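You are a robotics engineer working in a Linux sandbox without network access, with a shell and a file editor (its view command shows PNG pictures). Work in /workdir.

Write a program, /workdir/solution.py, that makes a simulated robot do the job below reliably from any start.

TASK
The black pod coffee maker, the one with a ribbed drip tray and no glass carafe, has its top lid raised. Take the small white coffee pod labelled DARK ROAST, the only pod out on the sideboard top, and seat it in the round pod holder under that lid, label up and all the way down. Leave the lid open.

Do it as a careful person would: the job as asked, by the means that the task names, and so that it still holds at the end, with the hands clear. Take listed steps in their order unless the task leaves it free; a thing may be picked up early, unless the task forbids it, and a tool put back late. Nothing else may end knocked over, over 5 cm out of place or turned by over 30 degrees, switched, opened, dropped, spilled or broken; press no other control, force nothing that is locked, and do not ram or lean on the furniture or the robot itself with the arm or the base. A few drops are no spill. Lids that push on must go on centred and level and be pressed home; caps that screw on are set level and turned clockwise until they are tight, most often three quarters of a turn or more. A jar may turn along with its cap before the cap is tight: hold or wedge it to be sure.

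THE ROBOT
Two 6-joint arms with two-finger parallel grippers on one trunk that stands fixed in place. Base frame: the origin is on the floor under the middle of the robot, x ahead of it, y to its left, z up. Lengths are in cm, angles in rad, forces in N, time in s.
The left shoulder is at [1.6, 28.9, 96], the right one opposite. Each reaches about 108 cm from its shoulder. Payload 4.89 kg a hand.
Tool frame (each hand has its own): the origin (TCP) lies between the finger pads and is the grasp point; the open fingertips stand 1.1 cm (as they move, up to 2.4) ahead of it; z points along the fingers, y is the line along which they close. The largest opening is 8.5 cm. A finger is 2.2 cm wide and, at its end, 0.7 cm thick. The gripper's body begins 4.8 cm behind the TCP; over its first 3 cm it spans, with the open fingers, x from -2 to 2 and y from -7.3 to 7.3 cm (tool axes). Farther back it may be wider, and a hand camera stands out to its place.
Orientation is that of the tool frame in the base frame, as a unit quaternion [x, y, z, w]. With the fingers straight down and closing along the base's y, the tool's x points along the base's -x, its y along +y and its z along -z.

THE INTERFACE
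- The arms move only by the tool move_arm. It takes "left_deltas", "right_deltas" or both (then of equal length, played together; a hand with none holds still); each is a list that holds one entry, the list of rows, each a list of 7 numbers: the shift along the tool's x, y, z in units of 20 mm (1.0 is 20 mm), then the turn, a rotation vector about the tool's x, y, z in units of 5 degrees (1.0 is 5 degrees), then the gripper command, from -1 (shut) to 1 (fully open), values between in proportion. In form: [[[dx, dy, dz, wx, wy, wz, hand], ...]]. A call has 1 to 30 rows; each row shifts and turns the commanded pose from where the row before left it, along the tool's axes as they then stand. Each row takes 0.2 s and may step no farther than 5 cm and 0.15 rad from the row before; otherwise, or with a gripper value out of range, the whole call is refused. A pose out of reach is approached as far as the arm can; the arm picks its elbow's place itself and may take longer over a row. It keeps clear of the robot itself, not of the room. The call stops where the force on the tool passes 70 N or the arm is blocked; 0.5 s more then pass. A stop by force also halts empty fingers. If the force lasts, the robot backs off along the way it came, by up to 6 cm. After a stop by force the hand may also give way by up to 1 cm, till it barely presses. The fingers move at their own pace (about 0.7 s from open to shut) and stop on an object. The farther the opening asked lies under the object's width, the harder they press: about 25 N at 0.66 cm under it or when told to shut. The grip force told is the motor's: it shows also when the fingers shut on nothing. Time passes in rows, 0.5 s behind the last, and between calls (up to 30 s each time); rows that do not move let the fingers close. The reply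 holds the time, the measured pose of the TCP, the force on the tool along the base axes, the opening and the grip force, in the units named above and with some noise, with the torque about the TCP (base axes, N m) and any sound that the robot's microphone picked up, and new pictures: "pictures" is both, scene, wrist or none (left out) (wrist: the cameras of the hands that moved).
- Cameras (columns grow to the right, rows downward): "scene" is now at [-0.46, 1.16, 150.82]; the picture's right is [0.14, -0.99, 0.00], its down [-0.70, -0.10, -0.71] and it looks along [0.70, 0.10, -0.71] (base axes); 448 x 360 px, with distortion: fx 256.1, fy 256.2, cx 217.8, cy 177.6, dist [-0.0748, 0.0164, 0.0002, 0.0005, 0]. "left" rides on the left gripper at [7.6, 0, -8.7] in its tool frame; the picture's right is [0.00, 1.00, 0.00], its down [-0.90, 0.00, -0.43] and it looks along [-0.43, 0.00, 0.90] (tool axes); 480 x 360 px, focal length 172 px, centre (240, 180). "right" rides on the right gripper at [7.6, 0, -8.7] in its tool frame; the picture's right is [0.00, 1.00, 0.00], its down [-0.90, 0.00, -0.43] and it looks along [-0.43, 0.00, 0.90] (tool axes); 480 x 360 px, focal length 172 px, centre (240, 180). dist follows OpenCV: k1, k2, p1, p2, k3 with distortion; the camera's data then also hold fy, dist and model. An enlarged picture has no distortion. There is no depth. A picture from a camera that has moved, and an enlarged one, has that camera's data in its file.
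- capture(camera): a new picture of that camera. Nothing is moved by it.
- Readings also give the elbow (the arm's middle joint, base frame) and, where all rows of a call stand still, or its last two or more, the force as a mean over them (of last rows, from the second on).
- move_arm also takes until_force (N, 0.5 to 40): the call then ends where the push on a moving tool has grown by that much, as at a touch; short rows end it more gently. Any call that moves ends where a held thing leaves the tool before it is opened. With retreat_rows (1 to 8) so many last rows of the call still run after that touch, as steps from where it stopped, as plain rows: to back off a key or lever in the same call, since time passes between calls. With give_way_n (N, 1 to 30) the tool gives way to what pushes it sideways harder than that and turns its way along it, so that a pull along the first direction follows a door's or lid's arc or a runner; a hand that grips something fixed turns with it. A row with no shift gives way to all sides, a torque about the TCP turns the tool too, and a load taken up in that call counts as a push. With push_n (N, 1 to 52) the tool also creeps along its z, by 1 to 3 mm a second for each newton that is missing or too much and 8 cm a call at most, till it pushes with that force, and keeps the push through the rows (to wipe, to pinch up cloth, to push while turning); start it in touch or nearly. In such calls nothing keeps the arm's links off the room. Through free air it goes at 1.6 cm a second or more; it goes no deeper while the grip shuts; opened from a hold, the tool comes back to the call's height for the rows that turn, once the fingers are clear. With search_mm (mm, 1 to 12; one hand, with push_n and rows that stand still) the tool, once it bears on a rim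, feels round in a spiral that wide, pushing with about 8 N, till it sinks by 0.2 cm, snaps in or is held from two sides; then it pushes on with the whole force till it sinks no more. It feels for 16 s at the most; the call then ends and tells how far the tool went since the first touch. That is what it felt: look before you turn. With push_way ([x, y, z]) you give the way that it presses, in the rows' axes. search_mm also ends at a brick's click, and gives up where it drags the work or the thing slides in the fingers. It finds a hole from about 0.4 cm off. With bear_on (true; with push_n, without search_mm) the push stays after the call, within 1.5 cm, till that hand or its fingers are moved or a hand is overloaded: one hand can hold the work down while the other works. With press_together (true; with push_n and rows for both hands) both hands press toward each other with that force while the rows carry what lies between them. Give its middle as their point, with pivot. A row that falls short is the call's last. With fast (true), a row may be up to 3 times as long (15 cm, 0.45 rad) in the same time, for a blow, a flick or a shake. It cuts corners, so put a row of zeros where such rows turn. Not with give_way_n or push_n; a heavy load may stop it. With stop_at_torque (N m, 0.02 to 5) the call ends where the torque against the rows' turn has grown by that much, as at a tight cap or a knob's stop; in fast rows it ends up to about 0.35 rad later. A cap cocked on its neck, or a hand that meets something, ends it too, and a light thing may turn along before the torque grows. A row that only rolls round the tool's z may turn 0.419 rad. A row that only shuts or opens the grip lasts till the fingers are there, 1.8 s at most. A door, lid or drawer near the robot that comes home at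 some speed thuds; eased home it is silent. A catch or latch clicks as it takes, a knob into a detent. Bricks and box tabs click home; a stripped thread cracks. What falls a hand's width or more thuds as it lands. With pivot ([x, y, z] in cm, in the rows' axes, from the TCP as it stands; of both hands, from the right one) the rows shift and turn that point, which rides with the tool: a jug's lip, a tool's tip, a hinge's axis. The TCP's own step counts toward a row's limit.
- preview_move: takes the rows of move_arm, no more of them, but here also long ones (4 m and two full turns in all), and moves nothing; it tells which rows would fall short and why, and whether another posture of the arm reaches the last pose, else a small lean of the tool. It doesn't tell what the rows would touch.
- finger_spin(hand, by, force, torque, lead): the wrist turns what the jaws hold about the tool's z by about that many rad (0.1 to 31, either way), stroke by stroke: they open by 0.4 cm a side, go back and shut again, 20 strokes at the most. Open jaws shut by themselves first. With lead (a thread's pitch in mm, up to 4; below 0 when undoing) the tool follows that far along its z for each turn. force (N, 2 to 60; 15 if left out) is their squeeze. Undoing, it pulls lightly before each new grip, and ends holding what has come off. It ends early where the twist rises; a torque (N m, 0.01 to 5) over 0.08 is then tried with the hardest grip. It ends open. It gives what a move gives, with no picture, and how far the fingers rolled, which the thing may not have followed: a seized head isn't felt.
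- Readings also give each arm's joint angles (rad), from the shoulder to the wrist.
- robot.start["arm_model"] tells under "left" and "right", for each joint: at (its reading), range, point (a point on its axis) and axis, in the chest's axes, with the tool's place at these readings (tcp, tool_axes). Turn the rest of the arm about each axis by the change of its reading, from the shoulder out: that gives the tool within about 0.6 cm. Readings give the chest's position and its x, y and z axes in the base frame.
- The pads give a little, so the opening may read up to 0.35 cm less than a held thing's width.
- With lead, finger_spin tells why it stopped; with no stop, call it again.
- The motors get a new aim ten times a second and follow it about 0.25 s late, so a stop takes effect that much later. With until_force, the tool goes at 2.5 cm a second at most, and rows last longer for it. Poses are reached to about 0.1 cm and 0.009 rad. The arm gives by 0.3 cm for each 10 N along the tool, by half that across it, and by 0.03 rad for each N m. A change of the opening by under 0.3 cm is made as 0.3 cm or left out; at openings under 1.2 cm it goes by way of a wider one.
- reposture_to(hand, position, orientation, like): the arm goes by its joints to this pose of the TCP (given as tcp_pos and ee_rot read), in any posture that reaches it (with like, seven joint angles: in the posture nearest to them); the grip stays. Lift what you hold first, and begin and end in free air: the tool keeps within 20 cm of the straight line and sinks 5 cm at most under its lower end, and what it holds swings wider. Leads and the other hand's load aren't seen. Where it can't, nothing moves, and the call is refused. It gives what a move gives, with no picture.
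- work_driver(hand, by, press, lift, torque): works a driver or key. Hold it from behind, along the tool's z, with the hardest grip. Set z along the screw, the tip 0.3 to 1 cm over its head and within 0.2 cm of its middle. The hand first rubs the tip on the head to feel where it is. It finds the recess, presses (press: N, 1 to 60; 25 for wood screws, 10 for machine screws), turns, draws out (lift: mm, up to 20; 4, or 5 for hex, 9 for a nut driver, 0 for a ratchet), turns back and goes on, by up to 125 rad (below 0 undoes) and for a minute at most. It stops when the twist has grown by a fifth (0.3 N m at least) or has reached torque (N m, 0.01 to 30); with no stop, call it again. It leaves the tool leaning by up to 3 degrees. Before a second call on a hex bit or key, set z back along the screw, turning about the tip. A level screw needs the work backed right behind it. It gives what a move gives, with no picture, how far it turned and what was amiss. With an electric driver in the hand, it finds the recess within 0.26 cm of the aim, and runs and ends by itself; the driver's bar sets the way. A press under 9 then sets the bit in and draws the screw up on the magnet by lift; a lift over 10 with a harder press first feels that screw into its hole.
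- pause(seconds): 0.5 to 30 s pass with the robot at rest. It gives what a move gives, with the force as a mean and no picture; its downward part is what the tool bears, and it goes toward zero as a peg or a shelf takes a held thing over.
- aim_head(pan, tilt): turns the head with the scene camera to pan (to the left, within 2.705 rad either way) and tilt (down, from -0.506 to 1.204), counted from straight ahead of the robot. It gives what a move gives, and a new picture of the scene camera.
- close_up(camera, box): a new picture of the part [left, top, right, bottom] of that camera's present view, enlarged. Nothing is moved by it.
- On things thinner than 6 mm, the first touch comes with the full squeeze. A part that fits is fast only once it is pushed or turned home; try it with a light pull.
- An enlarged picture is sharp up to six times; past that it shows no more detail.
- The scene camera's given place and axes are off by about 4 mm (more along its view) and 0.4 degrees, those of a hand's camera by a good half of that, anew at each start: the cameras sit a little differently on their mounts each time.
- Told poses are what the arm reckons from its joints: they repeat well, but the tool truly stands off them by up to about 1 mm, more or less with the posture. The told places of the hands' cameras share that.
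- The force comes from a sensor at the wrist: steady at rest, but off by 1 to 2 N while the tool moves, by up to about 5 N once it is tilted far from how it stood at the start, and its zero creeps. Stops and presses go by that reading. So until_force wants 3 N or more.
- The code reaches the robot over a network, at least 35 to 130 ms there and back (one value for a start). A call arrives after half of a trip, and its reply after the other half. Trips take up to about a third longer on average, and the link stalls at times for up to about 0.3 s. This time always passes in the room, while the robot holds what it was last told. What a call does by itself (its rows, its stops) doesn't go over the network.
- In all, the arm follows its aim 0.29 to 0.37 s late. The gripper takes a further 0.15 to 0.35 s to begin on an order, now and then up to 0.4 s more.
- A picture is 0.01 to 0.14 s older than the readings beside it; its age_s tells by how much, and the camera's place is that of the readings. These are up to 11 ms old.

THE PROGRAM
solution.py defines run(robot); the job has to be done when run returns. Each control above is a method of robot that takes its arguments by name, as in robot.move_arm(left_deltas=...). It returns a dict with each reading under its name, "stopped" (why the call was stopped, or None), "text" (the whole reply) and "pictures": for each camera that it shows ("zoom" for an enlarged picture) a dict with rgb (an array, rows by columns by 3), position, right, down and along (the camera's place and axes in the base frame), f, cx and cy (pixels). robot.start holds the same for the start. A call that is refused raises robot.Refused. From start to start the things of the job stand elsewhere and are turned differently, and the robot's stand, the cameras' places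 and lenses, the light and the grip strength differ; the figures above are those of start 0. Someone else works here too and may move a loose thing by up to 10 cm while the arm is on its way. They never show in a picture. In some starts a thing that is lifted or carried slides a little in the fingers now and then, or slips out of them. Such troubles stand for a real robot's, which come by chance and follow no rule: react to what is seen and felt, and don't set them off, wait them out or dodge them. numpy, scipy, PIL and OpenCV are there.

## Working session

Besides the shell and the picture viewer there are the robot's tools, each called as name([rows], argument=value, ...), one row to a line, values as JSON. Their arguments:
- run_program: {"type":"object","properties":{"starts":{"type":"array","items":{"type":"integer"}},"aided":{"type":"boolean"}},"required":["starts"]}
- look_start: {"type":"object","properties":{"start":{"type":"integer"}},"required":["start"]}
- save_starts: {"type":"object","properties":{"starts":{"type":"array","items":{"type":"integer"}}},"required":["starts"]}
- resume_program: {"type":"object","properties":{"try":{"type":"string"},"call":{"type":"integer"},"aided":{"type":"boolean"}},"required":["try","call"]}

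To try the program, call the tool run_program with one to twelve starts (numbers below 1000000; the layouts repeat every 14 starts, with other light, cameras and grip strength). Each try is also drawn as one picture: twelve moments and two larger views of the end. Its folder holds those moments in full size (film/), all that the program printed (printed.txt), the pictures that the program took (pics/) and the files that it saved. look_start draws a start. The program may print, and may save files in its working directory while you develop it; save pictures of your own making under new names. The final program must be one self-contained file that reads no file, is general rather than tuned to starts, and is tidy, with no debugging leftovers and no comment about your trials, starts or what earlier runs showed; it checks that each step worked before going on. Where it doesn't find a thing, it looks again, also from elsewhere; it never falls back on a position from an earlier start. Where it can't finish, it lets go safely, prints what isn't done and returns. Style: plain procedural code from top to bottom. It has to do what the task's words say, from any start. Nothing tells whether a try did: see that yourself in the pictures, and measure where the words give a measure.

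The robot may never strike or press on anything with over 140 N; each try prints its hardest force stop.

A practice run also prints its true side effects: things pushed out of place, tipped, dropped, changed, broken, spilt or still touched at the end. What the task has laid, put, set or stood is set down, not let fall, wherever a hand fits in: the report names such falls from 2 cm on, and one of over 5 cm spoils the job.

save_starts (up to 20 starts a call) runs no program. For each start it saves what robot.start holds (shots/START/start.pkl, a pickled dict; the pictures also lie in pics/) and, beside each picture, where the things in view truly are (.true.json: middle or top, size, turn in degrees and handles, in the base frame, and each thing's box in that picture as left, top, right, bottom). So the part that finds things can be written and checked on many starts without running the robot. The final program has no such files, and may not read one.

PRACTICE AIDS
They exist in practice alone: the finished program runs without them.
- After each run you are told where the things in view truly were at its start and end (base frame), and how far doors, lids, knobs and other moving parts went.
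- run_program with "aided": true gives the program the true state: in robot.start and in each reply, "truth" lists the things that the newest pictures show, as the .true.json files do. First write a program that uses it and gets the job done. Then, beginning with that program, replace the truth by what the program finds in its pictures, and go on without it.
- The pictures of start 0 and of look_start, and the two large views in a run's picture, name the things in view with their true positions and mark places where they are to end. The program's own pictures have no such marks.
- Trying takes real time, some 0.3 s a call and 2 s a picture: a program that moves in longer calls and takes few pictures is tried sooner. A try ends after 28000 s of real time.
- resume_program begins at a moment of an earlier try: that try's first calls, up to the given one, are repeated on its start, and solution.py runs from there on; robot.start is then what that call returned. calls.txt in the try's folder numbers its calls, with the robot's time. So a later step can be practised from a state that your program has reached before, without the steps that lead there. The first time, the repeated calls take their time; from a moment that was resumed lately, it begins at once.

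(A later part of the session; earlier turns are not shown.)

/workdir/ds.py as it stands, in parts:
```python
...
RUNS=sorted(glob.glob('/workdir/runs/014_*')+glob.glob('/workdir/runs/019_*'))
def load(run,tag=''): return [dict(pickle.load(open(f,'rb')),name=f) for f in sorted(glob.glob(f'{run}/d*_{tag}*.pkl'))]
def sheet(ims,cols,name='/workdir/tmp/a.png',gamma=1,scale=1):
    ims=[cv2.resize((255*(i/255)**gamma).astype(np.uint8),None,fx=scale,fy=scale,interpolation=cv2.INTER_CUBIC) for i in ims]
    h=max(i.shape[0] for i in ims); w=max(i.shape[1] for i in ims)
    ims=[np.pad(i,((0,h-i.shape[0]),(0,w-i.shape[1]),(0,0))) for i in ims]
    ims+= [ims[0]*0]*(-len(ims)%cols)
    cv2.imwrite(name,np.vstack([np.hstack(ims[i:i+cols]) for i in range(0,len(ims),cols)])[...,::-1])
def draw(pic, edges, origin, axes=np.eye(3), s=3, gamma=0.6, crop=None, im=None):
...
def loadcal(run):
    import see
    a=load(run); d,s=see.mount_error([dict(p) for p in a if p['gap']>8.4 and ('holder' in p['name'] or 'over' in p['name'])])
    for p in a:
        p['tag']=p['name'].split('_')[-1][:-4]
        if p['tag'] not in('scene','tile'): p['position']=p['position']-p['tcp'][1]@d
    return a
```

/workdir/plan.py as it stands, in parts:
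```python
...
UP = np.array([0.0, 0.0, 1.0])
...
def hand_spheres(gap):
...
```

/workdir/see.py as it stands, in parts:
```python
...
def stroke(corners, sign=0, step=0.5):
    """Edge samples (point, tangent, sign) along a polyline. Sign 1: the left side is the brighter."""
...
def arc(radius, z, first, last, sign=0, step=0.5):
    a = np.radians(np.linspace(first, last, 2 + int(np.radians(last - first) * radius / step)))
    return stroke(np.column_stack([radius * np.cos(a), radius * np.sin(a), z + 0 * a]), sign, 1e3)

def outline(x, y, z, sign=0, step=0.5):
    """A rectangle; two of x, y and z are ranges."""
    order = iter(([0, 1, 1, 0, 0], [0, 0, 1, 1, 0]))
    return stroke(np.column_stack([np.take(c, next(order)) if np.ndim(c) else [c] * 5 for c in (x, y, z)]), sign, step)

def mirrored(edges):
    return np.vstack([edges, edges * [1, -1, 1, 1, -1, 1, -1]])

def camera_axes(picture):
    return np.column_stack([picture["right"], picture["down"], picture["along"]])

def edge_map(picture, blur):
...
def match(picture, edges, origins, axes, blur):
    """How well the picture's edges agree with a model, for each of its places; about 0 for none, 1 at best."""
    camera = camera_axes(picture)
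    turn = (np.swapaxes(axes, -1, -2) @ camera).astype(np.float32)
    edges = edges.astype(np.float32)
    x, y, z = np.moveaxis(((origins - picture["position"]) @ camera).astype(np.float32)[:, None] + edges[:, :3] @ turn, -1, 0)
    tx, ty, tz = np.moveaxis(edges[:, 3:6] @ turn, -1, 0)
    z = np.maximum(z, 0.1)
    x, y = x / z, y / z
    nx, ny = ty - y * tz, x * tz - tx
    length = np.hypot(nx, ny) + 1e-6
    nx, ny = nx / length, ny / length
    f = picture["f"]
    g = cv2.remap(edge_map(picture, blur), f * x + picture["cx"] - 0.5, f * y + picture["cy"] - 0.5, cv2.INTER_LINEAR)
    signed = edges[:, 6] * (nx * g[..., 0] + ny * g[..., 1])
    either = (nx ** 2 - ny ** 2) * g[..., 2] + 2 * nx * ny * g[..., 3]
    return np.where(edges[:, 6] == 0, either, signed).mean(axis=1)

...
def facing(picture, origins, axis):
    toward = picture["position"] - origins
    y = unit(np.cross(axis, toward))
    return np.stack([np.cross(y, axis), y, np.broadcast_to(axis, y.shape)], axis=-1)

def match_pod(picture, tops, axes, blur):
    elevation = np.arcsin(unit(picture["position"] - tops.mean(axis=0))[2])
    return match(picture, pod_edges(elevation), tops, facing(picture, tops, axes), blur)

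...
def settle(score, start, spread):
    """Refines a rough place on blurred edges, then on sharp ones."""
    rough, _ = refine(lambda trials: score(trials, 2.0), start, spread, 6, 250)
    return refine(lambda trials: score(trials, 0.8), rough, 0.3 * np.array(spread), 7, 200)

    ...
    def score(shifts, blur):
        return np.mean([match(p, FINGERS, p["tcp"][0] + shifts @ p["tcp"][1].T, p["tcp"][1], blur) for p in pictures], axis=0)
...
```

View /workdir/tmp/a.png

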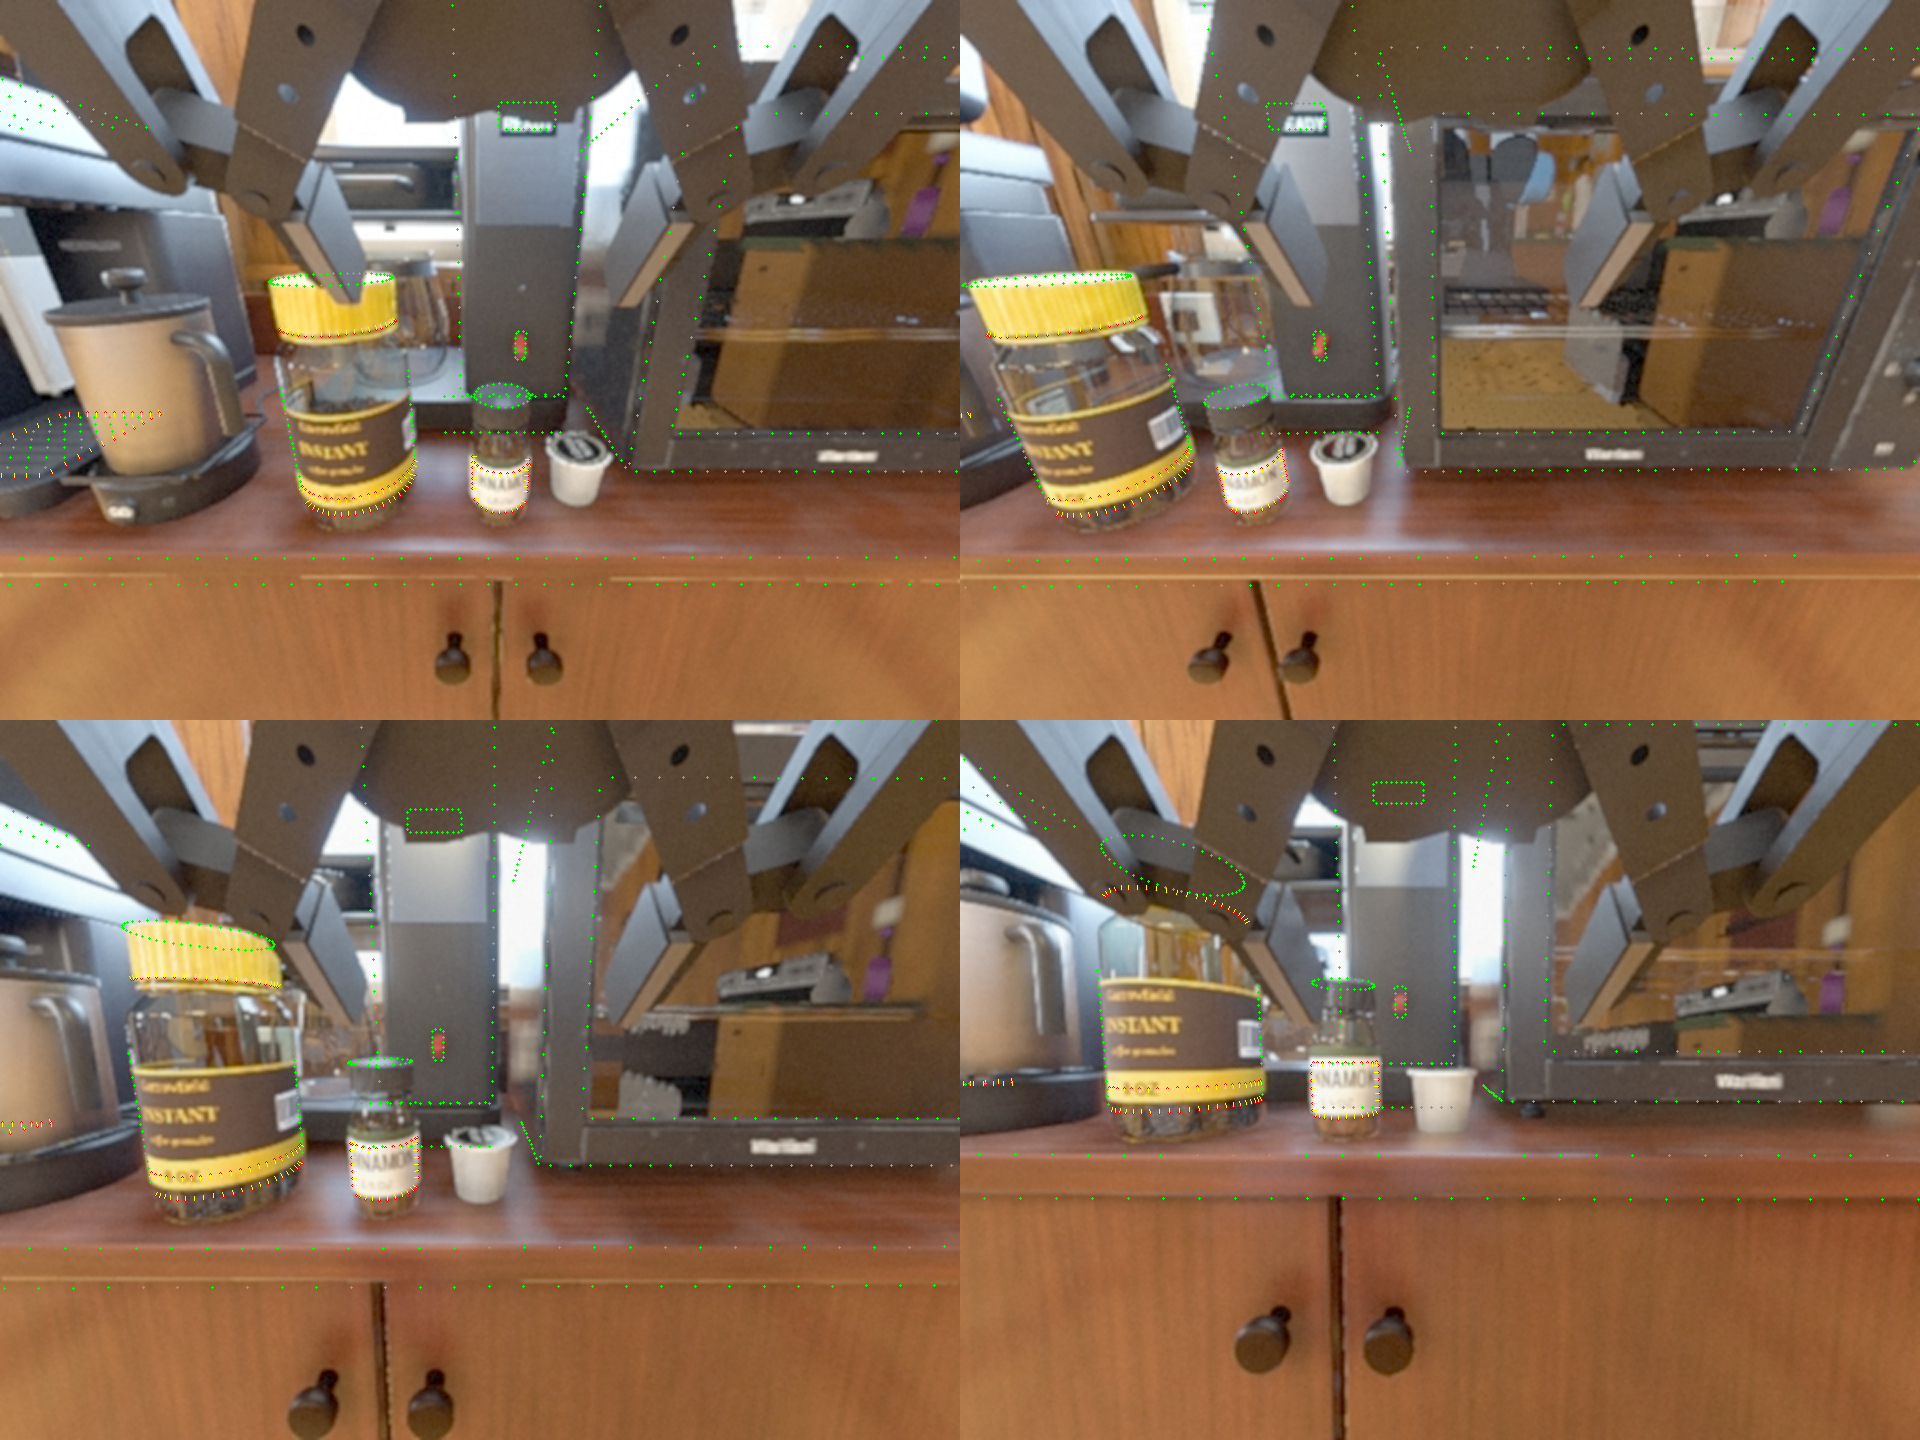

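```bash
cd /workdir && cat >> see.py <<'E'

def free_view(picture, gap):
    """The part of a hand's picture that the hand itself does not hide."""
    p, R = picture["tcp"]
    spheres = hand_spheres(gap)
    spheres = spheres[(np.abs(spheres[:, 0]) < 1.5) & (spheres[:, 2] > -9)]
    seen = (p + spheres[:, :3] @ R.T - picture["position"]) @ camera_axes(picture)
    free = np.ones(picture["rgb"].shape[:2] + (1,), np.float32)
    for (x, y, z), radius in zip(seen, spheres[:, 3]):
        scale = picture["f"] / z
        cv2.circle(free, (round(picture["cx"] + scale * x), round(picture["cy"] + scale * y)), round(scale * radius), 0, -1)
    return free
E
cat >> ds.py <<'E'
ALL=RUNS+sorted(glob.glob('/workdir/runs/020_*'))
def cached():
    import os,see
    if os.path.exists('/workdir/tmp/ds.pkl'): return pickle.load(open('/workdir/tmp/ds.pkl','rb'))
    D=[loadcal(r) for r in ALL]; pickle.dump(D,open('/workdir/tmp/ds.pkl','wb')); return D
E
cat > tmp/strokes.py <<'E'
import sys; sys.path.insert(0,'/workdir')
from ds import *
from see import *
from lib import project
np.set_printoptions(precision=2,suppress=True,linewidth=200)
D=cached(); hand=[]; tiles=[]
for a in D:
    sh=a[0]['H']-[75,27,101.4]
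    for p in a:
        if p['tag']=='over' and ('020' in p['name'] or len(hand)<12): hand.append(dict(p,free=free_view(p,8.5),position=p['position']-sh))
    top=np.array(a[0]['pod']['centre'])+2.2*UP
    t,q=settle(lambda t,b:match_pod(dict(a[3]),t,UP,b) if 0 else match_pod(a[3],t,UP,b),top,[.6,.6,0])
    if len(tiles)<20: tiles+=[dict(p,position=p['position']-sh-(t-top)) for p in a[2:4]]
    del a[:]
X,Y,Z=np.eye(3)
def test(name,e,dirs,round_at=None):
    def sc(pics,e,d,b):
        out=[]
        for p in pics:
            o=d@np.array(dirs)
            if round_at is None: out.append(match(p,e,o,np.eye(3),b))
            else: out.append(match(p,e,o+round_at,facing(p,np.array(round_at,float),UP),b))
        return np.mean(out,0)
    g=np.stack(np.meshgrid(*[np.arange(-1.2,1.21,.1)]*len(dirs)),-1).reshape(-1,len(dirs))
    txt=f'{name:22s}'
    for s in (0,1,-1):
        e2=e.copy(); e2[:,6]=s*np.where(e[:,6]==0,1,e[:,6]); h=sc(hand,e2,g,0.8); t=sc(tiles,e2,g,0.8); k=np.argmax(h+t)
        txt+=f' | {s:2d} {str(g[k]@np.array(dirs)):19s} h{h[k]:5.2f} t{t[k]:5.2f}'
    print(txt,flush=True)
S=lambda *c:stroke(c,0,0.7)
test('oven left',S([71,-26,72.5],[71,-26,100]),[X,Y])
test('oven bottom',S([71,-27,72],[71,-60,72]),[X,Z])
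test('oven top',S([71,-27,101],[71,-60,101]),[X,Z])
test('win left',S([71,-29,76],[71,-29,97]),[X,Y])
test('win right',S([71,-59,76],[71,-59,97]),[X,Y])
test('win bottom',S([71,-30,75.7],[71,-58,75.7]),[X,Z])
test('win top',S([71,-30,97.8],[71,-58,97.8]),[X,Z])
test('handle',S([67,-31,98.9],[67,-57,98.9]),[X,Z])
test('oven side top',S([72,-26,101],[90,-26,101]),[Y,Z])
test('oven side bot',S([72,-26,72],[80,-26,72]),[Y,Z])
test('logo',S([71,-42.5,73.4],[71,-46,73.4]),[X,Z])
test('edge top',S([64.3,10,70],[64.3,-45,70]),[X,Z])
test('edge low',S([64.3,10,67.8],[64.3,-45,67.8]),[X,Z])
test('drip bottom',S([80.5,-9,70],[80.5,-22,70]),[X,Z])
test('drip base top',S([80.5,-9,74.5],[80.5,-22,74.5]),[X,Z])
test('tower left',S([81.5,-11.3,76],[81.5,-11.3,108]),[X,Y])
test('tower right',S([81.5,-22.8,76],[81.5,-22.8,108]),[X,Y])
test('tower top',S([81.5,-13,109.5],[81.5,-21,109.5]),[Z])
test('panel bottom',S([81,-13.5,91.5],[81,-21.5,91.5]),[X,Z])
test('ready',outline(81,(-19.8,-15),(99.55,101.45),0,.5),[X,Y,Z][1:])
test('switch',outline(79.7,(-18,-17),(79,82),0,.3),[X,Y])
sp=[69,-15,70]; co=[70.5,-3.5,70]
test('spice cap',arc(2,10.1,0,360),[Z],sp)
test('spice cap low',arc(2,8.4,-70,70),[Z],sp)
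test('spice lab low',arc(2.2,1.5,-70,70),[Z],sp)
test('spice lab top',arc(2.2,5.3,-70,70),[Z],sp)
test('spice sides',mirrored(stroke([[0,2.2,1.8],[0,2.2,5]],1)),[Y],sp)
test('coffee lid',arc(3.85,18.1,90,270),[Z],co)
test('coffee lid low',arc(3.85,15.1,-70,70),[Z],co)
test('coffee lid sides',mirrored(stroke([[0,3.85,15.3],[0,3.85,17.9]],1)),[Y],co)
test('coffee band low',arc(4.5,2,-70,70),[Z],co)
test('coffee band top',arc(4.5,4.2,-70,70),[Z],co)
test('coffee line',arc(4.5,10,-70,70),[Z],co)
E
time python3 tmp/strokes.py
```

```text
oven left              |  0 [ 1.1 -0.1  0. ]    h 0.30 t 0.36 |  1 [ 1.2 -0.2  0. ]    h 0.31 t 0.63 | -1 [ 0.2 -0.4  0. ]    h 0.09 t 0.57
oven bottom            |  0 [0.2 0.  0.1]       h 0.42 t 0.24 |  1 [0.2 0.  0.1]       h 0.65 t 0.39 | -1 [ 0.1  0.  -1.2]    h 0.28 t 0.20
oven top               |  0 [ 0.2  0.  -0.6]    h 0.01 t 0.37 |  1 [ 0.2  0.  -0.6]    h 0.02 t 0.44 | -1 [0.4 0.  0.1]       h 0.01 t 0.35
win left               |  0 [ 0.7 -0.7  0. ]    h 0.26 t 0.27 |  1 [ 0.1 -0.1  0. ]    h 0.24 t 0.38 | -1 [ 1.2 -0.9  0. ]    h 0.22 t 0.41
win right              |  0 [ 0.9 -0.6  0. ]    h 0.18 t 0.20 |  1 [ 0.6 -1.1  0. ]    h 0.16 t 0.27 | -1 [ 0.9 -0.7  0. ]    h 0.23 t 0.23
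win bottom             |  0 [ 0.8  0.  -0.2]    h 0.41 t 0.32 |  1 [ 0.1  0.  -1.1]    h 0.34 t 0.22 | -1 [ 1.   0.  -0.4]    h 0.44 t 0.45
win top                |  0 [-1.1  0.  -0.4]    h 0.03 t 0.33 |  1 [-0.9  0.  -1.2]    h-0.01 t 0.33 | -1 [-1.1  0.  -0.2]    h 0.01 t 0.36
handle                 |  0 [0.8 0.  0.2]       h 0.01 t 0.35 |  1 [-0.4  0.  -0.2]    h 0.02 t 0.41 | -1 [0.5 0.  0.6]       h 0.02 t 0.39
oven side top          |  0 [0.  0.3 0.5]       h-0.01 t 0.76 |  1 [ 0.  -0.8  1.1]    h 0.00 t 0.04 | -1 [ 0.   0.  -0.1]    h-0.00 t 0.90
oven side bot          |  0 [ 0.   0.1 -1.2]    h 0.22 t 0.26 |  1 [ 0.   0.1 -1.2]    h 0.44 t 0.50 | -1 [ 0.  -1.2  0.4]    h-0.04 t 0.12
logo                   |  0 [ 0.   0.  -0.4]    h 0.87 t 0.41 |  1 [ 0.1  0.  -0.4]    h 0.96 t 0.49 | -1 [0.1 0.  0.5]       h 0.94 t 0.48
edge top               |  0 [ 0.6  0.  -0.5]    h 0.32 t 0.32 |  1 [ 0.3  0.  -0.4]    h 0.39 t 0.41 | -1 [ 1.2  0.  -0.2]    h 0.29 t 0.41
edge low               |  0 [1.  0.  1.2]       h 0.28 t 0.33 |  1 [0.8 0.  1.2]       h 0.32 t 0.41 | -1 [ 0.5  0.  -0.1]    h 0.13 t 0.23
drip bottom            |  0 [ 0.2  0.  -0.6]    h 0.18 t 0.14 |  1 [-0.1  0.   0.8]    h 0.11 t 0.29 | -1 [-0.8  0.   0.2]    h 0.43 t 0.40
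drip base top          |  0 [ 0.2  0.  -0.9]    h 0.41 t 0.57 |  1 [ 0.1  0.  -1. ]    h 0.59 t 0.72 | -1 [ 0.5  0.  -0.4]    h 0.11 t 0.32
tower left             |  0 [1.2 0.3 0. ]       h 0.10 t 0.34 |  1 [ 1.2 -0.2  0. ]    h 0.13 t 0.35 | -1 [ 1.2 -1.2  0. ]    h 0.05 t 0.25
tower right            |  0 [ 0.8 -0.6  0. ]    h 0.32 t 0.47 |  1 [-0.2  0.6  0. ]    h 0.25 t 0.48 | -1 [ 0.4 -0.5  0. ]    h 0.39 t 0.73
tower top              |  0 [0.  0.  0.2]       h 0.00 t 0.71 |  1 [0.  0.  0.1]       h 0.00 t 0.85 | -1 [ 0.   0.  -0.7]    h-0.00 t 0.40
panel bottom           |  0 [0.  0.  0.4]       h 0.33 t 0.33 |  1 [0.  0.  0.4]       h 0.48 t 0.60 | -1 [ 0.   0.  -0.4]    h-0.01 t 0.01
ready                  |  0 [ 0.  -0.2 -0.7]    h 0.09 t 0.44 |  1 [ 0.  -0.1 -0.7]    h 0.12 t 0.41 | -1 [ 0.   0.3 -0.1]    h 0.06 t 0.34
switch                 |  0 [-0.1  0.   0. ]    h 0.17 t 0.45 |  1 [-0.4  1.   0. ]    h 0.21 t 0.39 | -1 [-0.2  0.   0. ]    h 0.40 t 0.74
spice cap              |  0 [ 0.   0.  -0.1]    h 0.50 t 0.73 |  1 [ 0.   0.  -0.1]    h 0.70 t 0.91 | -1 [0.  0.  1.2]       h 0.12 t 0.10
spice cap low          |  0 [0.  0.  1.2]       h 0.20 t 0.45 |  1 [0.  0.  1.2]       h 0.33 t 0.63 | -1 [ 0.   0.  -0.5]    h 0.38 t 0.48
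spice lab low          |  0 [0.  0.  0.1]       h 0.78 t 0.82 |  1 [0.  0.  0.1]       h 0.94 t 0.94 | -1 [ 0.   0.  -1.1]    h 0.13 t 0.07
spice lab top          |  0 [0. 0. 0.]          h 0.69 t 0.72 |  1 [ 0.   0.  -0.9]    h 0.60 t 0.73 | -1 [0. 0. 0.]          h 0.89 t 0.91
spice sides            |  0 [0. 0. 0.]          h 0.54 t 0.50 |  1 [0. 0. 0.]          h 0.76 t 0.68 | -1 [ 0.  -1.2  0. ]    h 0.05 t-0.02
coffee lid             |  0 [0. 0. 0.]          h 0.30 t 0.27 |  1 [0. 0. 0.]          h 0.39 t 0.40 | -1 [ 0.   0.  -0.7]    h 0.16 t-0.14
coffee lid low         |  0 [ 0.   0.  -0.5]    h 0.31 t 0.30 |  1 [ 0.   0.  -0.5]    h 0.46 t 0.40 | -1 [0.  0.  0.4]       h 0.17 t 0.13
coffee lid sides       |  0 [ 0.  -0.1  0. ]    h 0.29 t 0.18 |  1 [ 0.  -0.2  0. ]    h 0.32 t 0.10 | -1 [0.  1.2 0. ]       h-0.01 t-0.01
coffee band low        |  0 [0.  0.  0.6]       h 0.60 t 0.34 |  1 [0.  0.  0.6]       h 0.80 t 0.42 | -1 [ 0.   0.  -1.2]    h 0.19 t 0.01
coffee band top        |  0 [0.  0.  0.2]       h 0.65 t 0.39 |  1 [0.  0.  1.1]       h 0.38 t 0.12 | -1 [0.  0.  0.2]       h 0.82 t 0.48
coffee line            |  0 [ 0.   0.  -0.4]    h 0.67 t 0.36 |  1 [ 0.   0.  -0.5]    h 0.63 t 0.16 | -1 [0. 0. 0.]          h 0.66 t 0.40
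real	0m7.070s
user	0m6.859s
sys	0m0.412s
```

```bash
cd /workdir && cat > models.py <<'E'
from see import *
DECK_HEIGHT = 31.4
DECK = np.vstack([outline((-2.75, 2.75), (-2.7, 2.7), -0.1, 0, 0.25),
                  mirrored(np.vstack([stroke([[2.75, 2.75, 0], [13, 2.75, 0]]),
                                      stroke([[-2.75, 2.75, 0], [-5.7, 2.75, 0], [-5.7, 2.75, -4.1]], 0, 0.3),
                                      stroke([[13, 6.6, -0.1], [-5.6, 6.6, -0.1], [-5.6, 0, -0.1]]),
                                      stroke([[-5.7, 6.6, -4.1], [-5.7, 0, -4.1]])]))])
MACHINE = np.vstack([DECK[::4], outline((-5.5, 5.5), (-5.5, 5.5), -28.8, 1, 1.2),
                     *[stroke([[1.4 * i, -4.7, -28.8], [1.4 * i, 4.7, -28.8]], 0, 2.5) for i in range(-3, 4)],
                     outline(-7, (10.35, 13.65), (-5.25, -3.75), 0, 1.0)])
OVEN = np.vstack([stroke([[0.2, -0.5, 2.1], [0.2, -36, 2.1]], 1, 1.5), outline(0.1, (-20, -16.5), (3.0, 3.9), -1, 0.45),
                  stroke([[0.9, -3.8, 27], [0.9, -3.8, 5.4], [0.9, -33.6, 5.4], [0.9, -33.6, 27]], 0, 2),
                  stroke([[1.1, -0.15, 2.5], [1.1, -0.15, 30]], 1, 1.5), stroke([[20, 0, 30.9], [1, 0, 30.9]], 1, 2),
                  stroke([[-4.3, -4.5, 28.7], [-4.3, -32, 28.7]], 1, 2.5), stroke([[0.2, -1, 30.4], [0.2, -36, 30.4]], 1, 3)])
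DRIP = np.vstack([stroke([[0.1, 14, 3.5], [0.1, 1, 3.5]], 1, 1), stroke([[0, 14, 0.3], [0, 1, 0.3]], -1, 1.5),
                  stroke([[1.4, -0.3, 6], [1.4, -0.3, 38]], -1, 2), stroke([[1, 10, 39.6], [1, 2, 39.6]], 1, 1),
                  stroke([[0.5, 9.5, 21.9], [0.5, 1.5, 21.9]], 1, 1), outline(0.5, (3.05, 7.85), (28.85, 30.75), 0, 1),
                  outline(-1, (5, 6), (9, 12), -1, 0.4)])
SPICE = np.vstack([arc(2.0, 10, 0, 360, 1, 0.7), mirrored(stroke([[0, 2.2, 1.8], [0, 2.2, 5]], 1)), arc(2.2, 1.6, -70, 70, 1, 0.4), arc(2.2, 5.3, -70, 70, -1, 0.4)])
COFFEE = np.vstack([arc(3.85, 18.1, 90, 270, 1, 1), arc(3.85, 14.6, -70, 70, 1, 1), mirrored(stroke([[0, 3.75, 15.3], [0, 3.75, 17.9]], 1)),
                    arc(4.5, 2.6, -80, 80, 1, 0.8), arc(4.5, 4.4, -80, 80, -1, 0.8), arc(4.5, 9.7, -80, 80, 0, 0.8)])
EDGE = np.vstack([stroke([[0.1, 30, -0.4], [0.1, -30, -0.4]], 1, 1.5), stroke([[0.3, 30, -2.3], [0.3, -30, -2.3]], 0, 3)])
REFPOS = {"MACHINE": [75, 27, 101.4], "OVEN": [71, -26, 70], "DRIP": [80.5, -23, 70], "SPICE": [69, -15, 70], "COFFEE": [70.5, -3.5, 70], "EDGE": [64.5, -15, 70]}

def stitch(tiles):
    """Joins enlarged parts of one view into one picture."""
    f = tiles[0]["f"]
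    corners = np.array([(np.array(c) - (t["cx"], t["cy"])) * f / t["f"] for t in tiles for c in ((0, 0), t["rgb"].shape[1::-1])])
    centre, size = -corners.min(axis=0), np.ptp(corners, axis=0).astype(int)
    rgb = np.zeros((size[1], size[0], 3), np.uint8)
    for t in tiles:
        k = f / t["f"]
        shift = centre - k * np.array([t["cx"], t["cy"]])
        cv2.warpAffine(t["rgb"], np.column_stack([k * np.eye(2), shift]), tuple(size), rgb, borderMode=cv2.BORDER_TRANSPARENT)
    return dict(tiles[0], rgb=rgb, cx=centre[0], cy=centre[1])

def grid(*ranges):
    return np.stack(np.meshgrid(*[np.arange(*r) if np.ndim(r) else r for r in ranges]), axis=-1).reshape(-1, len(ranges))

def search(score, places, spread, keep=5, debug=None):
    """The best of many places: the few best that lie apart are each refined."""
    scores = np.concatenate([score(places[i:i + 3000], 2.0) for i in range(0, len(places), 3000)])
    found = []
    for _ in range(keep):
        best = places[np.argmax(scores)]
        found.append(settle(score, best, spread))
        scores[np.linalg.norm(places - best, axis=1) < 3] = -1
    found.sort(key=lambda f: -f[1])
    if debug is not None: debug.append(max([f[1] for f in found if np.linalg.norm(f[0] - found[0][0]) > 2] + [0]))
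    return found[0]

def turned(yaw):
    return Rotation.from_rotvec(np.multiply.outer(yaw, UP), degrees=True).as_matrix()
E
cat > tmp/all.py <<'E'
import sys,time; sys.path.insert(0,'/workdir')
from ds import *
from models import *
import models
np.set_printoptions(precision=2,suppress=True,linewidth=250,sign=' ',floatmode='fixed')
D=cached()
for a in D:
    t0=time.time(); H=a[0]['H']; sh=H-[75,27,101.4]; dbg=[]
    P=stitch(a[1:4])
    m,q=search(lambda t,b:match(P,MACHINE,t,np.eye(3),b),grid((50,100,.7),(-40,60,.7),(85,120,4)),[.8,.6,.8],debug=dbg)
    m4,q=settle(lambda t,b:match(P,MACHINE,t[:,:3],turned(t[:,3]),b),[*m,0],[.5,.3,.5,3])
    print(a[0]['name'].split('/')[-2][4:],'scene',m4-[*H,0],round(q,2),round(dbg[-1],2),round(time.time()-t0,1),end=' ')
    V=[dict(p,free=free_view(p,8.5)) for p in a[4:6]]
    def sc(V): return lambda t,b:np.mean([match(p,DECK,t[:,:3],turned(t[:,3]),b) for p in V],0)
    h1,q1=search(sc(V[:1]),m4+grid((-2,2.1,.25),(-2,2.1,.25),(-2,2.1,.5),0),[.2,.2,.3,1],3)
    h,q=settle(sc(V),h1,[.3,.3,.3,1]); print('hand1',h1-[*H,0],round(q1,2),'hand',h-[*H,0],round(q,2))
    P['position']=P['position']+h[:3]-m4[:3]; z=h[2]-DECK_HEIGHT
    G=grid((h[0]-30,h[0]+25,.4),(-85,60,.4),z); out={}
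    top=np.array(a[0]['pod']['centre'])+2.2*UP
    t,q=search(lambda t,b:match_pod(P,t,UP,b),G+4.4*UP,[.3,.3,0],debug=dbg); print('   pod',(t-top)[:2],round(q,2),round(dbg[-1],2),end='')
    for k in('OVEN','DRIP','SPICE','COFFEE','EDGE'):
        e=getattr(models,k); rnd=k in('SPICE','COFFEE')
        f=lambda t,b:match(P,e,t,facing(P,t,UP) if rnd else np.eye(3),b)
        t,q=search(f,G if k!='EDGE' else grid((h[0]-30,h[0]-5,.2),sh[1]-15,z),[.3,.3*(k!='EDGE'),0],debug=dbg)
        print('|',k,(t-sh-REFPOS[k])[:2],round(q,2),round(dbg[-1],2),end='')
    print(' ',round(time.time()-t0,1),flush=True)
    del a[:]
E
time python3 tmp/all.py
```

```text
Traceback (most recent call last):
  File "/workdir/tmp/all.py", line 10, in <module>
    m,q=search(lambda t,b:match(P,MACHINE,t,np.eye(3),b),grid((50,100,.7),(-40,60,.7),(85,120,4)),[.8,.6,.8],debug=dbg)
        ~~~~~~^^^^^^^^^^^^^^^^^^^^^^^^^^^^^^^^^^^^^^^^^^^^^^^^^^^^^^^^^^^^^^^^^^^^^^^^^^^^^^^^^^^^^^^^^^^^^^^^^^^^^^^^^
  File "/workdir/models.py", line 42, in search
    scores = np.concatenate([score(places[i:i + 3000], 2.0) for i in range(0, len(places), 3000)])
                             ~~~~~^^^^^^^^^^^^^^^^^^^^^^^^^
  File "/workdir/tmp/all.py", line 10, in <lambda>
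    m,q=search(lambda t,b:match(P,MACHINE,t,np.eye(3),b),grid((50,100,.7),(-40,60,.7),(85,120,4)),[.8,.6,.8],debug=dbg)
                          ~~~~~^^^^^^^^^^^^^^^^^^^^^^^^^
  File "/workdir/see.py", line 53, in match
    g = cv2.remap(edge_map(picture, blur), f * x + picture["cx"] - 0.5, f * y + picture["cy"] - 0.5, cv2.INTER_LINEAR)
cv2.error: OpenCV(4.12.0) /io/opencv/modules/imgproc/src/imgwarp.cpp:1821: error: (-215:Assertion failed) ((map1.type() == CV_32FC2 || map1.type() == CV_16SC2) && map2.empty()) || (map1.type() == CV_32FC1 && map2.type() == CV_32FC1) in function 'remap'


real	0m0.402s
user	0m0.487s
sys	0m0.112s
```

```bash
cd /workdir && python3 - <<'E'
s=open('see.py').read()
s=s.replace("""    f = picture["f"]
    g = cv2.remap(edge_map(picture, blur), f * x + picture["cx"] - 0.5, f * y + picture["cy"] - 0.5, cv2.INTER_LINEAR)""",
"""    f, cx, cy = (float(picture[key]) for key in ("f", "cx", "cy"))
    g = cv2.remap(edge_map(picture, blur), f * x + cx - 0.5, f * y + cy - 0.5, cv2.INTER_LINEAR)""")
open('see.py','w').write(s)
E
time python3 tmp/all.py
```

```text
start0 scene [ 0.67  1.41 -0.17 -0.27] 0.57 0.47 0.6 hand1 [-0.25 -0.36  0.14 -0.60] 0.51 hand [-0.19 -0.29  0.03 -0.57] 0.47
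   pod [-0.31 -0.70] 0.69 0.37| OVEN [-0.42 -0.77] 0.66 0.38| DRIP [-0.16 -0.73] 0.68 0.34| SPICE [-0.37 -0.66] 0.91 0.56| COFFEE [-0.30 -0.65] 0.75 0.41| EDGE [-0.42  0.00] 0.51 0.13  1.7
start11 scene [-0.99 -0.09  0.13 -0.05] 0.64 0.54 0.5 hand1 [-0.34 -0.24  0.27 -0.30] 0.5 hand [-0.26 -0.19  0.15 -0.21] 0.46
   pod [ 0.19 -0.40] 0.63 0.37| OVEN [ 0.23 -0.35] 0.69 0.42| DRIP [ 0.12 -0.30] 0.67 0.32| SPICE [ 0.10 -0.32] 0.92 0.49| COFFEE [ 0.07 -0.29] 0.75 0.35| EDGE [-0.03  0.00] 0.52 0.15  1.6
start2 scene [ 1.04  0.25 -0.29 -0.14] 0.57 0.49 0.5 hand1 [-0.28 -0.37  0.11  0.08] 0.52 hand [-0.28 -0.36  0.11 -0.05] 0.48
   pod [ 0.03 -0.78] 0.59 0.37| OVEN [-0.01 -0.85] 0.67 0.41| DRIP [ 0.04 -0.77] 0.62 0.33| SPICE [-0.07 -0.70] 0.91 0.54| COFFEE [-0.08 -0.70] 0.75 0.31| EDGE [-0.04  0.00] 0.52 0.09  1.6
start9 scene [-0.03  0.61 -0.70  0.03] 0.6 0.46 0.5 hand1 [-0.27 -0.40  0.23  0.10] 0.52 hand [-0.24 -0.38  0.15  0.05] 0.48
   pod [ 0.46 -0.61] 0.61 0.35| OVEN [ 0.45 -0.63] 0.68 0.44| DRIP [ 0.35 -0.51] 0.69 0.37| SPICE [ 0.25 -0.54] 0.92 0.5| COFFEE [ 0.21 -0.60] 0.74 0.37| EDGE [ 0.11  0.00] 0.44 0.13  1.6
start41 scene [ 0.72  0.77 -0.31 -0.62] 0.58 0.52 0.5 hand1 [-0.27 -0.31  0.09 -0.41] 0.56 hand [-0.25 -0.33  0.08 -0.38] 0.52
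   pod [-0.46 -0.59] 0.69 0.38| OVEN [-0.56 -0.59] 0.67 0.37| DRIP [-0.28 -0.68] 0.66 0.3| SPICE [-0.36 -0.56] 0.91 0.57| COFFEE [-0.35 -0.55] 0.72 0.31| EDGE [-0.32  0.00] 0.5 0.15  1.5
start43 scene [ 0.29  1.47  0.40  0.24] 0.59 0.4 0.5 hand1 [-0.41 -0.40  0.25 -0.38] 0.54 hand [-0.35 -0.37  0.16 -0.37] 0.5
   pod [-0.15 -0.71] 0.69 0.37| OVEN [-0.24 -0.77] 0.66 0.36| DRIP [ 0.00 -0.76] 0.64 0.34| SPICE [-0.18 -0.69] 0.92 0.59| COFFEE [-0.20 -0.71] 0.76 0.4| EDGE [-0.21  0.00] 0.43 0.35  1.5
start44 scene [-0.15 -0.03 -0.11 -0.21] 0.62 0.52 0.5 hand1 [-0.36 -0.38  0.19 -0.24] 0.51 hand [-0.33 -0.32  0.07 -0.19] 0.48
   pod [ 0.11 -0.57] 0.65 0.35| OVEN [ 0.02 -0.58] 0.65 0.36| DRIP [ 0.04 -0.57] 0.66 0.34| SPICE [ 0.01 -0.54] 0.91 0.5| COFFEE [ 0.00 -0.53] 0.74 0.29| EDGE [ 0.27  0.00] 0.48 0.13  1.5
start46 scene [ 1.20 -0.34 -0.43  0.06] 0.62 0.53 0.5 hand1 [-0.36 -0.45  0.06 -0.53] 0.49 hand [-0.33 -0.38 -0.02 -0.57] 0.45
   pod [ 0.33 -1.01] 0.72 0.35| OVEN [ 0.38 -0.84] 0.65 0.31| DRIP [ 0.38 -0.74] 0.62 0.34| SPICE [ 0.16 -0.75] 0.92 0.56| COFFEE [ 0.06 -0.67] 0.75 0.3| EDGE [ 0.50  0.00] 0.52 0.15  1.5
start48 scene [-0.23 -0.18 -0.18  0.08] 0.64 0.47 0.5 hand1 [-0.18 -0.52  0.17 -0.43] 0.53 hand [-0.14 -0.48  0.07 -0.44] 0.49
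   pod [ 0.36 -0.92] 0.61 0.36| OVEN [ 0.34 -0.89] 0.67 0.31| DRIP [ 0.59 -0.88] 0.67 0.33| SPICE [ 0.23 -0.85] 0.92 0.52| COFFEE [ 0.19 -0.74] 0.73 0.37| EDGE [ 0.10  0.00] 0.43 0.33  1.5
start49 scene [ 0.52  0.59 -0.54 -0.13] 0.59 0.5 0.5 hand1 [-0.45 -0.41  0.09 -0.11] 0.54 hand [-0.37 -0.38  0.02 -0.20] 0.5
   pod [-0.09 -0.66] 0.63 0.35| OVEN [-0.34 -0.65] 0.67 0.39| DRIP [-0.14 -0.67] 0.69 0.31| SPICE [-0.23 -0.64] 0.92 0.53| COFFEE [-0.19 -0.62] 0.77 0.39| EDGE [-0.24  0.00] 0.43 0.37  1.5
start50 scene [-0.26  0.21 -0.23 -0.22] 0.61 0.5 0.5 hand1 [-0.36 -0.47  0.38 -0.22] 0.56 hand [-0.31 -0.44  0.26 -0.10] 0.51
   pod [-0.25 -0.87] 0.7 0.35| OVEN [-0.26 -0.89] 0.67 0.36| DRIP [-0.09 -0.87] 0.66 0.35| SPICE [-0.25 -0.83] 0.91 0.48| COFFEE [-0.23 -0.75] 0.75 0.39| EDGE [-0.37  0.00] 0.45 0.27  1.6
start51 scene [ 0.86  0.01  0.05  0.03] 0.57 0.51 0.4 hand1 [-0.31 -0.45  0.41 -0.60] 0.55 hand [-0.30 -0.43  0.32 -0.57] 0.51
   pod [-0.01 -1.01] 0.63 0.33| OVEN [-0.21 -1.02] 0.68 0.4| DRIP [-0.00 -1.01] 0.69 0.32| SPICE [-0.20 -0.89] 0.91 0.52| COFFEE [-0.21 -0.84] 0.71 0.39| EDGE [-0.07  0.00] 0.48 0.3  1.5
start53 scene [-0.41  0.47 -0.48  0.07] 0.59 0.48 0.5 hand1 [-0.34 -0.32  0.32 -0.03] 0.54 hand [-0.29 -0.29  0.24 -0.06] 0.5
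   pod [-0.03 -0.55] 0.58 0.37| OVEN [-0.18 -0.51] 0.65 0.4| DRIP [-0.04 -0.55] 0.67 0.33| SPICE [-0.15 -0.48] 0.91 0.54| COFFEE [-0.10 -0.49] 0.74 0.36| EDGE [-0.02  0.00] 0.51 0.32  1.6
start54 scene [ 0.51  0.94  0.33 -0.08] 0.56 0.51 0.5 hand1 [-0.43 -0.44  0.22 -0.32] 0.53 hand [-0.35 -0.37  0.11 -0.36] 0.49
   pod [-0.12 -0.83] 0.64 0.39| OVEN [-0.19 -0.85] 0.63 0.37| DRIP [-0.11 -0.80] 0.69 0.32| SPICE [-0.16 -0.74] 0.91 0.48| COFFEE [-0.23 -0.72] 0.74 0.41| EDGE [-0.37  0.00] 0.33 0.19  1.5
start58 scene [-0.40  0.29 -0.81 -0.11] 0.61 0.53 0.4 hand1 [-0.35 -0.55  0.29 -0.42] 0.56 hand [-0.29 -0.48  0.19 -0.41] 0.51
   pod [ 0.89 -0.86] 0.6 0.33| OVEN [ 1.10 -0.77] 0.6 0.35| DRIP [ 0.74 -0.58] 0.6 0.33| SPICE [ 0.62 -0.75] 0.91 0.49| COFFEE [ 0.47 -0.66] 0.75 0.29| EDGE [ 0.93  0.00] 0.35 0.12  1.5
start59 scene [ 0.30  0.45 -0.80 -0.32] 0.58 0.52 0.5 hand1 [-0.32 -0.51  0.22 -0.14] 0.54 hand [-0.22 -0.46  0.09 -0.05] 0.49
   pod [ 0.15 -0.72] 0.63 0.36| OVEN [ 0.04 -0.74] 0.66 0.39| DRIP [ 0.01 -0.73] 0.68 0.33| SPICE [-0.01 -0.67] 0.91 0.47| COFFEE [ 0.01 -0.69] 0.72 0.37| EDGE [-0.19  0.00] 0.4 0.14  1.6
start62 scene [ 0.79 -0.23 -0.30 -0.30] 0.59 0.42 0.5 hand1 [-0.28 -0.25  0.07 -0.75] 0.5 hand [-0.28 -0.27  0.08 -0.75] 0.48
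   pod [ 0.28 -0.79] 0.6 0.37| OVEN [ 0.29 -0.77] 0.68 0.39| DRIP [ 0.42 -0.72] 0.67 0.34| SPICE [ 0.09 -0.68] 0.9 0.57| COFFEE [ 0.05 -0.59] 0.74 0.37| EDGE [-0.01  0.00] 0.45 0.31  1.5
real	0m26.771s
user	0m29.262s
sys	0m0.687s
```

```bash
cd /workdir && cat > tmp/strokes2.py <<'E'
import sys; sys.path.insert(0,'/workdir')
from ds import *
from models import *
np.set_printoptions(precision=2,suppress=True,linewidth=200)
D=cached(); V=[[],[]]
for a in D:
    for i in (0,1): V[i].append(dict(a[4+i],free=free_view(a[4+i],8.5),position=a[4+i]['position']-a[0]['H']))
    del a[:]
X,Y,Z=np.eye(3)
def test(name,e,dirs):
    g=np.stack(np.meshgrid(*[np.arange(-.7,.71,.05)]*len(dirs)),-1).reshape(-1,len(dirs))@np.array(dirs)
    txt=f'{name:16s}'
    for s in (0,1,-1):
        e2=e.copy(); e2[:,6]=s; h=np.array([[match(p,e2,g,np.eye(3),.8) for p in v] for v in V]); k=np.argmax(h.mean((0,1)))
        txt+=f' | {s:2d} {str(g[k]):19s} {h[0,:,k].mean():5.2f} {h[1,:,k].mean():5.2f} min{h[:,:,k].min():5.2f}'
    print(txt,flush=True)
S=lambda *c:stroke(c,0,0.3)
test('rec back',S([2.75,-2.4,0],[2.75,2.4,0]),[X])
test('rec left',S([2.4,2.7,0],[-2.4,2.7,0]),[Y])
test('rec front',S([-2.75,2.4,0],[-2.75,-2.4,0]),[X])
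test('rec right',S([-2.4,-2.7,0],[2.4,-2.7,0]),[Y])
test('seam back R',S([3,-2.75,0],[13,-2.75,0]),[Y])
test('seam back L',S([3,2.75,0],[13,2.75,0]),[Y])
test('seam fr R',S([-3,-2.75,0],[-5.4,-2.75,0]),[Y])
test('seam fr L',S([-3,2.75,0],[-5.4,2.75,0]),[Y])
test('seam v R',S([-5.7,-2.75,-.4],[-5.7,-2.75,-4]),[Y])
test('seam v L',S([-5.7,2.75,-.4],[-5.7,2.75,-4]),[Y])
test('outer R',S([-5,-6.6,-.1],[13,-6.6,-.1]),[Y])
test('outer L',S([-5,6.6,-.1],[13,6.6,-.1]),[Y])
test('front top',S([-5.6,-6,-.1],[-5.6,6,-.1]),[X])
test('front low',S([-5.7,-6,-4.1],[-5.7,6,-4.1]),[Z])
test('right low',S([-5,-6.7,-4.1],[13,-6.7,-4.1]),[Z])
test('corner FR',S([-5.6,-6.6,-.5],[-5.6,-6.6,-3.8]),[X-Y])
test('corner FL',S([-5.6,6.6,-.5],[-5.6,6.6,-3.8]),[Y])
test('corner BR',S([15.4,-6.6,-.5],[15.4,-6.6,-3.8]),[X])
test('back',S([15.4,-6,-.1],[15.4,6,-.1]),[X])
test('inner corner',S([2.75,2.75,-.4],[2.75,2.75,-3]),[X-Y])
sheet([draw(V[i][k],DECK,np.zeros(3),s=4,crop=40)[::-1,::-1] for k in (2,11) for i in (0,1)],2)
E
time python3 tmp/strokes2.py
```

```text
rec back         |  0 [-0.35  0.    0.  ]  0.58  0.52 min 0.22 |  1 [0.25 0.   0.  ]     0.35  0.08 min-0.39 | -1 [-0.4  0.   0. ]     0.79  0.76 min 0.24
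rec left         |  0 [0.   0.15 0.  ]     0.83  0.83 min 0.65 |  1 [0.  0.3 0. ]        0.95  0.88 min 0.58 | -1 [ 0.  -0.6  0. ]     0.89  0.93 min 0.45
rec front        |  0 [-0.15  0.    0.  ]  0.48  0.41 min 0.06 |  1 [0.4 0.  0. ]        0.04  0.12 min-0.06 | -1 [-0.15  0.    0.  ]  0.67  0.48 min 0.04
rec right        |  0 [ 0.  -0.4  0. ]     0.60  0.55 min 0.08 |  1 [0.  0.7 0. ]        0.07  0.08 min-0.04 | -1 [ 0.   -0.35  0.  ]  0.80  0.67 min-0.07
seam back R      |  0 [0. 0. 0.]           0.78  0.79 min 0.67 |  1 [ 0.  -0.3  0. ]     0.83  0.83 min-0.00 | -1 [0.   0.15 0.  ]     0.79  0.81 min-0.58
seam back L      |  0 [ 0.  -0.2  0. ]     0.61  0.47 min 0.37 |  1 [ 0.   -0.35  0.  ]  0.78  0.64 min 0.11 | -1 [0.   0.35 0.  ]     0.75  0.60 min 0.06
seam fr R        |  0 [0. 0. 0.]           0.76  0.74 min 0.36 |  1 [0.   0.15 0.  ]     0.68  0.58 min-0.81 | -1 [ 0.   -0.15  0.  ]  0.63  0.50 min-0.98
seam fr L        |  0 [0.   0.05 0.  ]     0.83  0.79 min 0.63 |  1 [0.   0.25 0.  ]     0.80  0.69 min-0.49 | -1 [ 0.  -0.3  0. ]     0.86  0.79 min-0.04
seam v R         |  0 [0.   0.15 0.  ]     0.29  0.34 min 0.10 |  1 [0.  0.2 0. ]        0.22  0.25 min-0.36 | -1 [0.  0.7 0. ]        0.37  0.49 min-0.05
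seam v L         |  0 [0.  0.7 0. ]        0.31  0.14 min-0.01 |  1 [0.  0.7 0. ]        0.48  0.09 min-0.58 | -1 [ 0.   -0.05  0.  ]  0.01  0.03 min-0.54
outer R          |  0 [0.  0.1 0. ]        0.77  0.71 min 0.32 |  1 [ 0.  -0.4  0. ]     0.77  0.66 min 0.02 | -1 [0.  0.1 0. ]        0.87  0.83 min 0.49
outer L          |  0 [0. 0. 0.]           0.41  0.32 min 0.23 |  1 [ 0.  -0.3  0. ]     0.46  0.18 min 0.03 | -1 [0.   0.45 0.  ]     0.13 -0.08 min-0.16
front top        |  0 [-0.25  0.    0.  ]  0.22  0.22 min 0.03 |  1 [-0.15  0.    0.  ]  0.34  0.30 min 0.09 | -1 [-0.45  0.    0.  ]  0.21  0.16 min-0.28
front low        |  0 [ 0.   0.  -0.7]     0.12  0.08 min 0.03 |  1 [0.   0.   0.55]     0.01  0.01 min-0.03 | -1 [ 0.   0.  -0.7]     0.19  0.10 min-0.04
right low        |  0 [ 0.   0.  -0.7]     0.52  0.43 min 0.05 |  1 [0.  0.  0.7]       -0.05 -0.03 min-0.67 | -1 [ 0.   0.  -0.3]     0.46  0.38 min-0.64
corner FR        |  0 [-0.7  0.7  0. ]     0.00  0.00 min 0.00 |  1 [-0.7  0.7  0. ]     0.00  0.00 min 0.00 | -1 [-0.7  0.7  0. ]     0.00  0.00 min 0.00
corner FL        |  0 [0.  0.7 0. ]        0.30  0.14 min 0.02 |  1 [ 0.  -0.6  0. ]     0.22  0.34 min-0.18 | -1 [0.  0.3 0. ]        0.01 -0.15 min-0.81
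corner BR        |  0 [0.7 0.  0. ]        0.20  0.22 min 0.14 |  1 [-0.7  0.   0. ]    -0.19 -0.29 min-0.42 | -1 [0.7 0.  0. ]        0.24  0.34 min 0.02
back             |  0 [0.7 0.  0. ]       -0.01  0.05 min-0.04 |  1 [-0.7  0.   0. ]    -0.08 -0.08 min-0.17 | -1 [0.7 0.  0. ]        0.15  0.19 min 0.09
inner corner     |  0 [ 0.05 -0.05  0.  ] -0.02  0.02 min-0.10 |  1 [ 0.5 -0.5  0. ]     0.23  0.24 min 0.10 | -1 [-0.45  0.45  0.  ]  0.40  0.44 min 0.23
real	0m1.014s
user	0m1.111s
sys	0m0.116s
```

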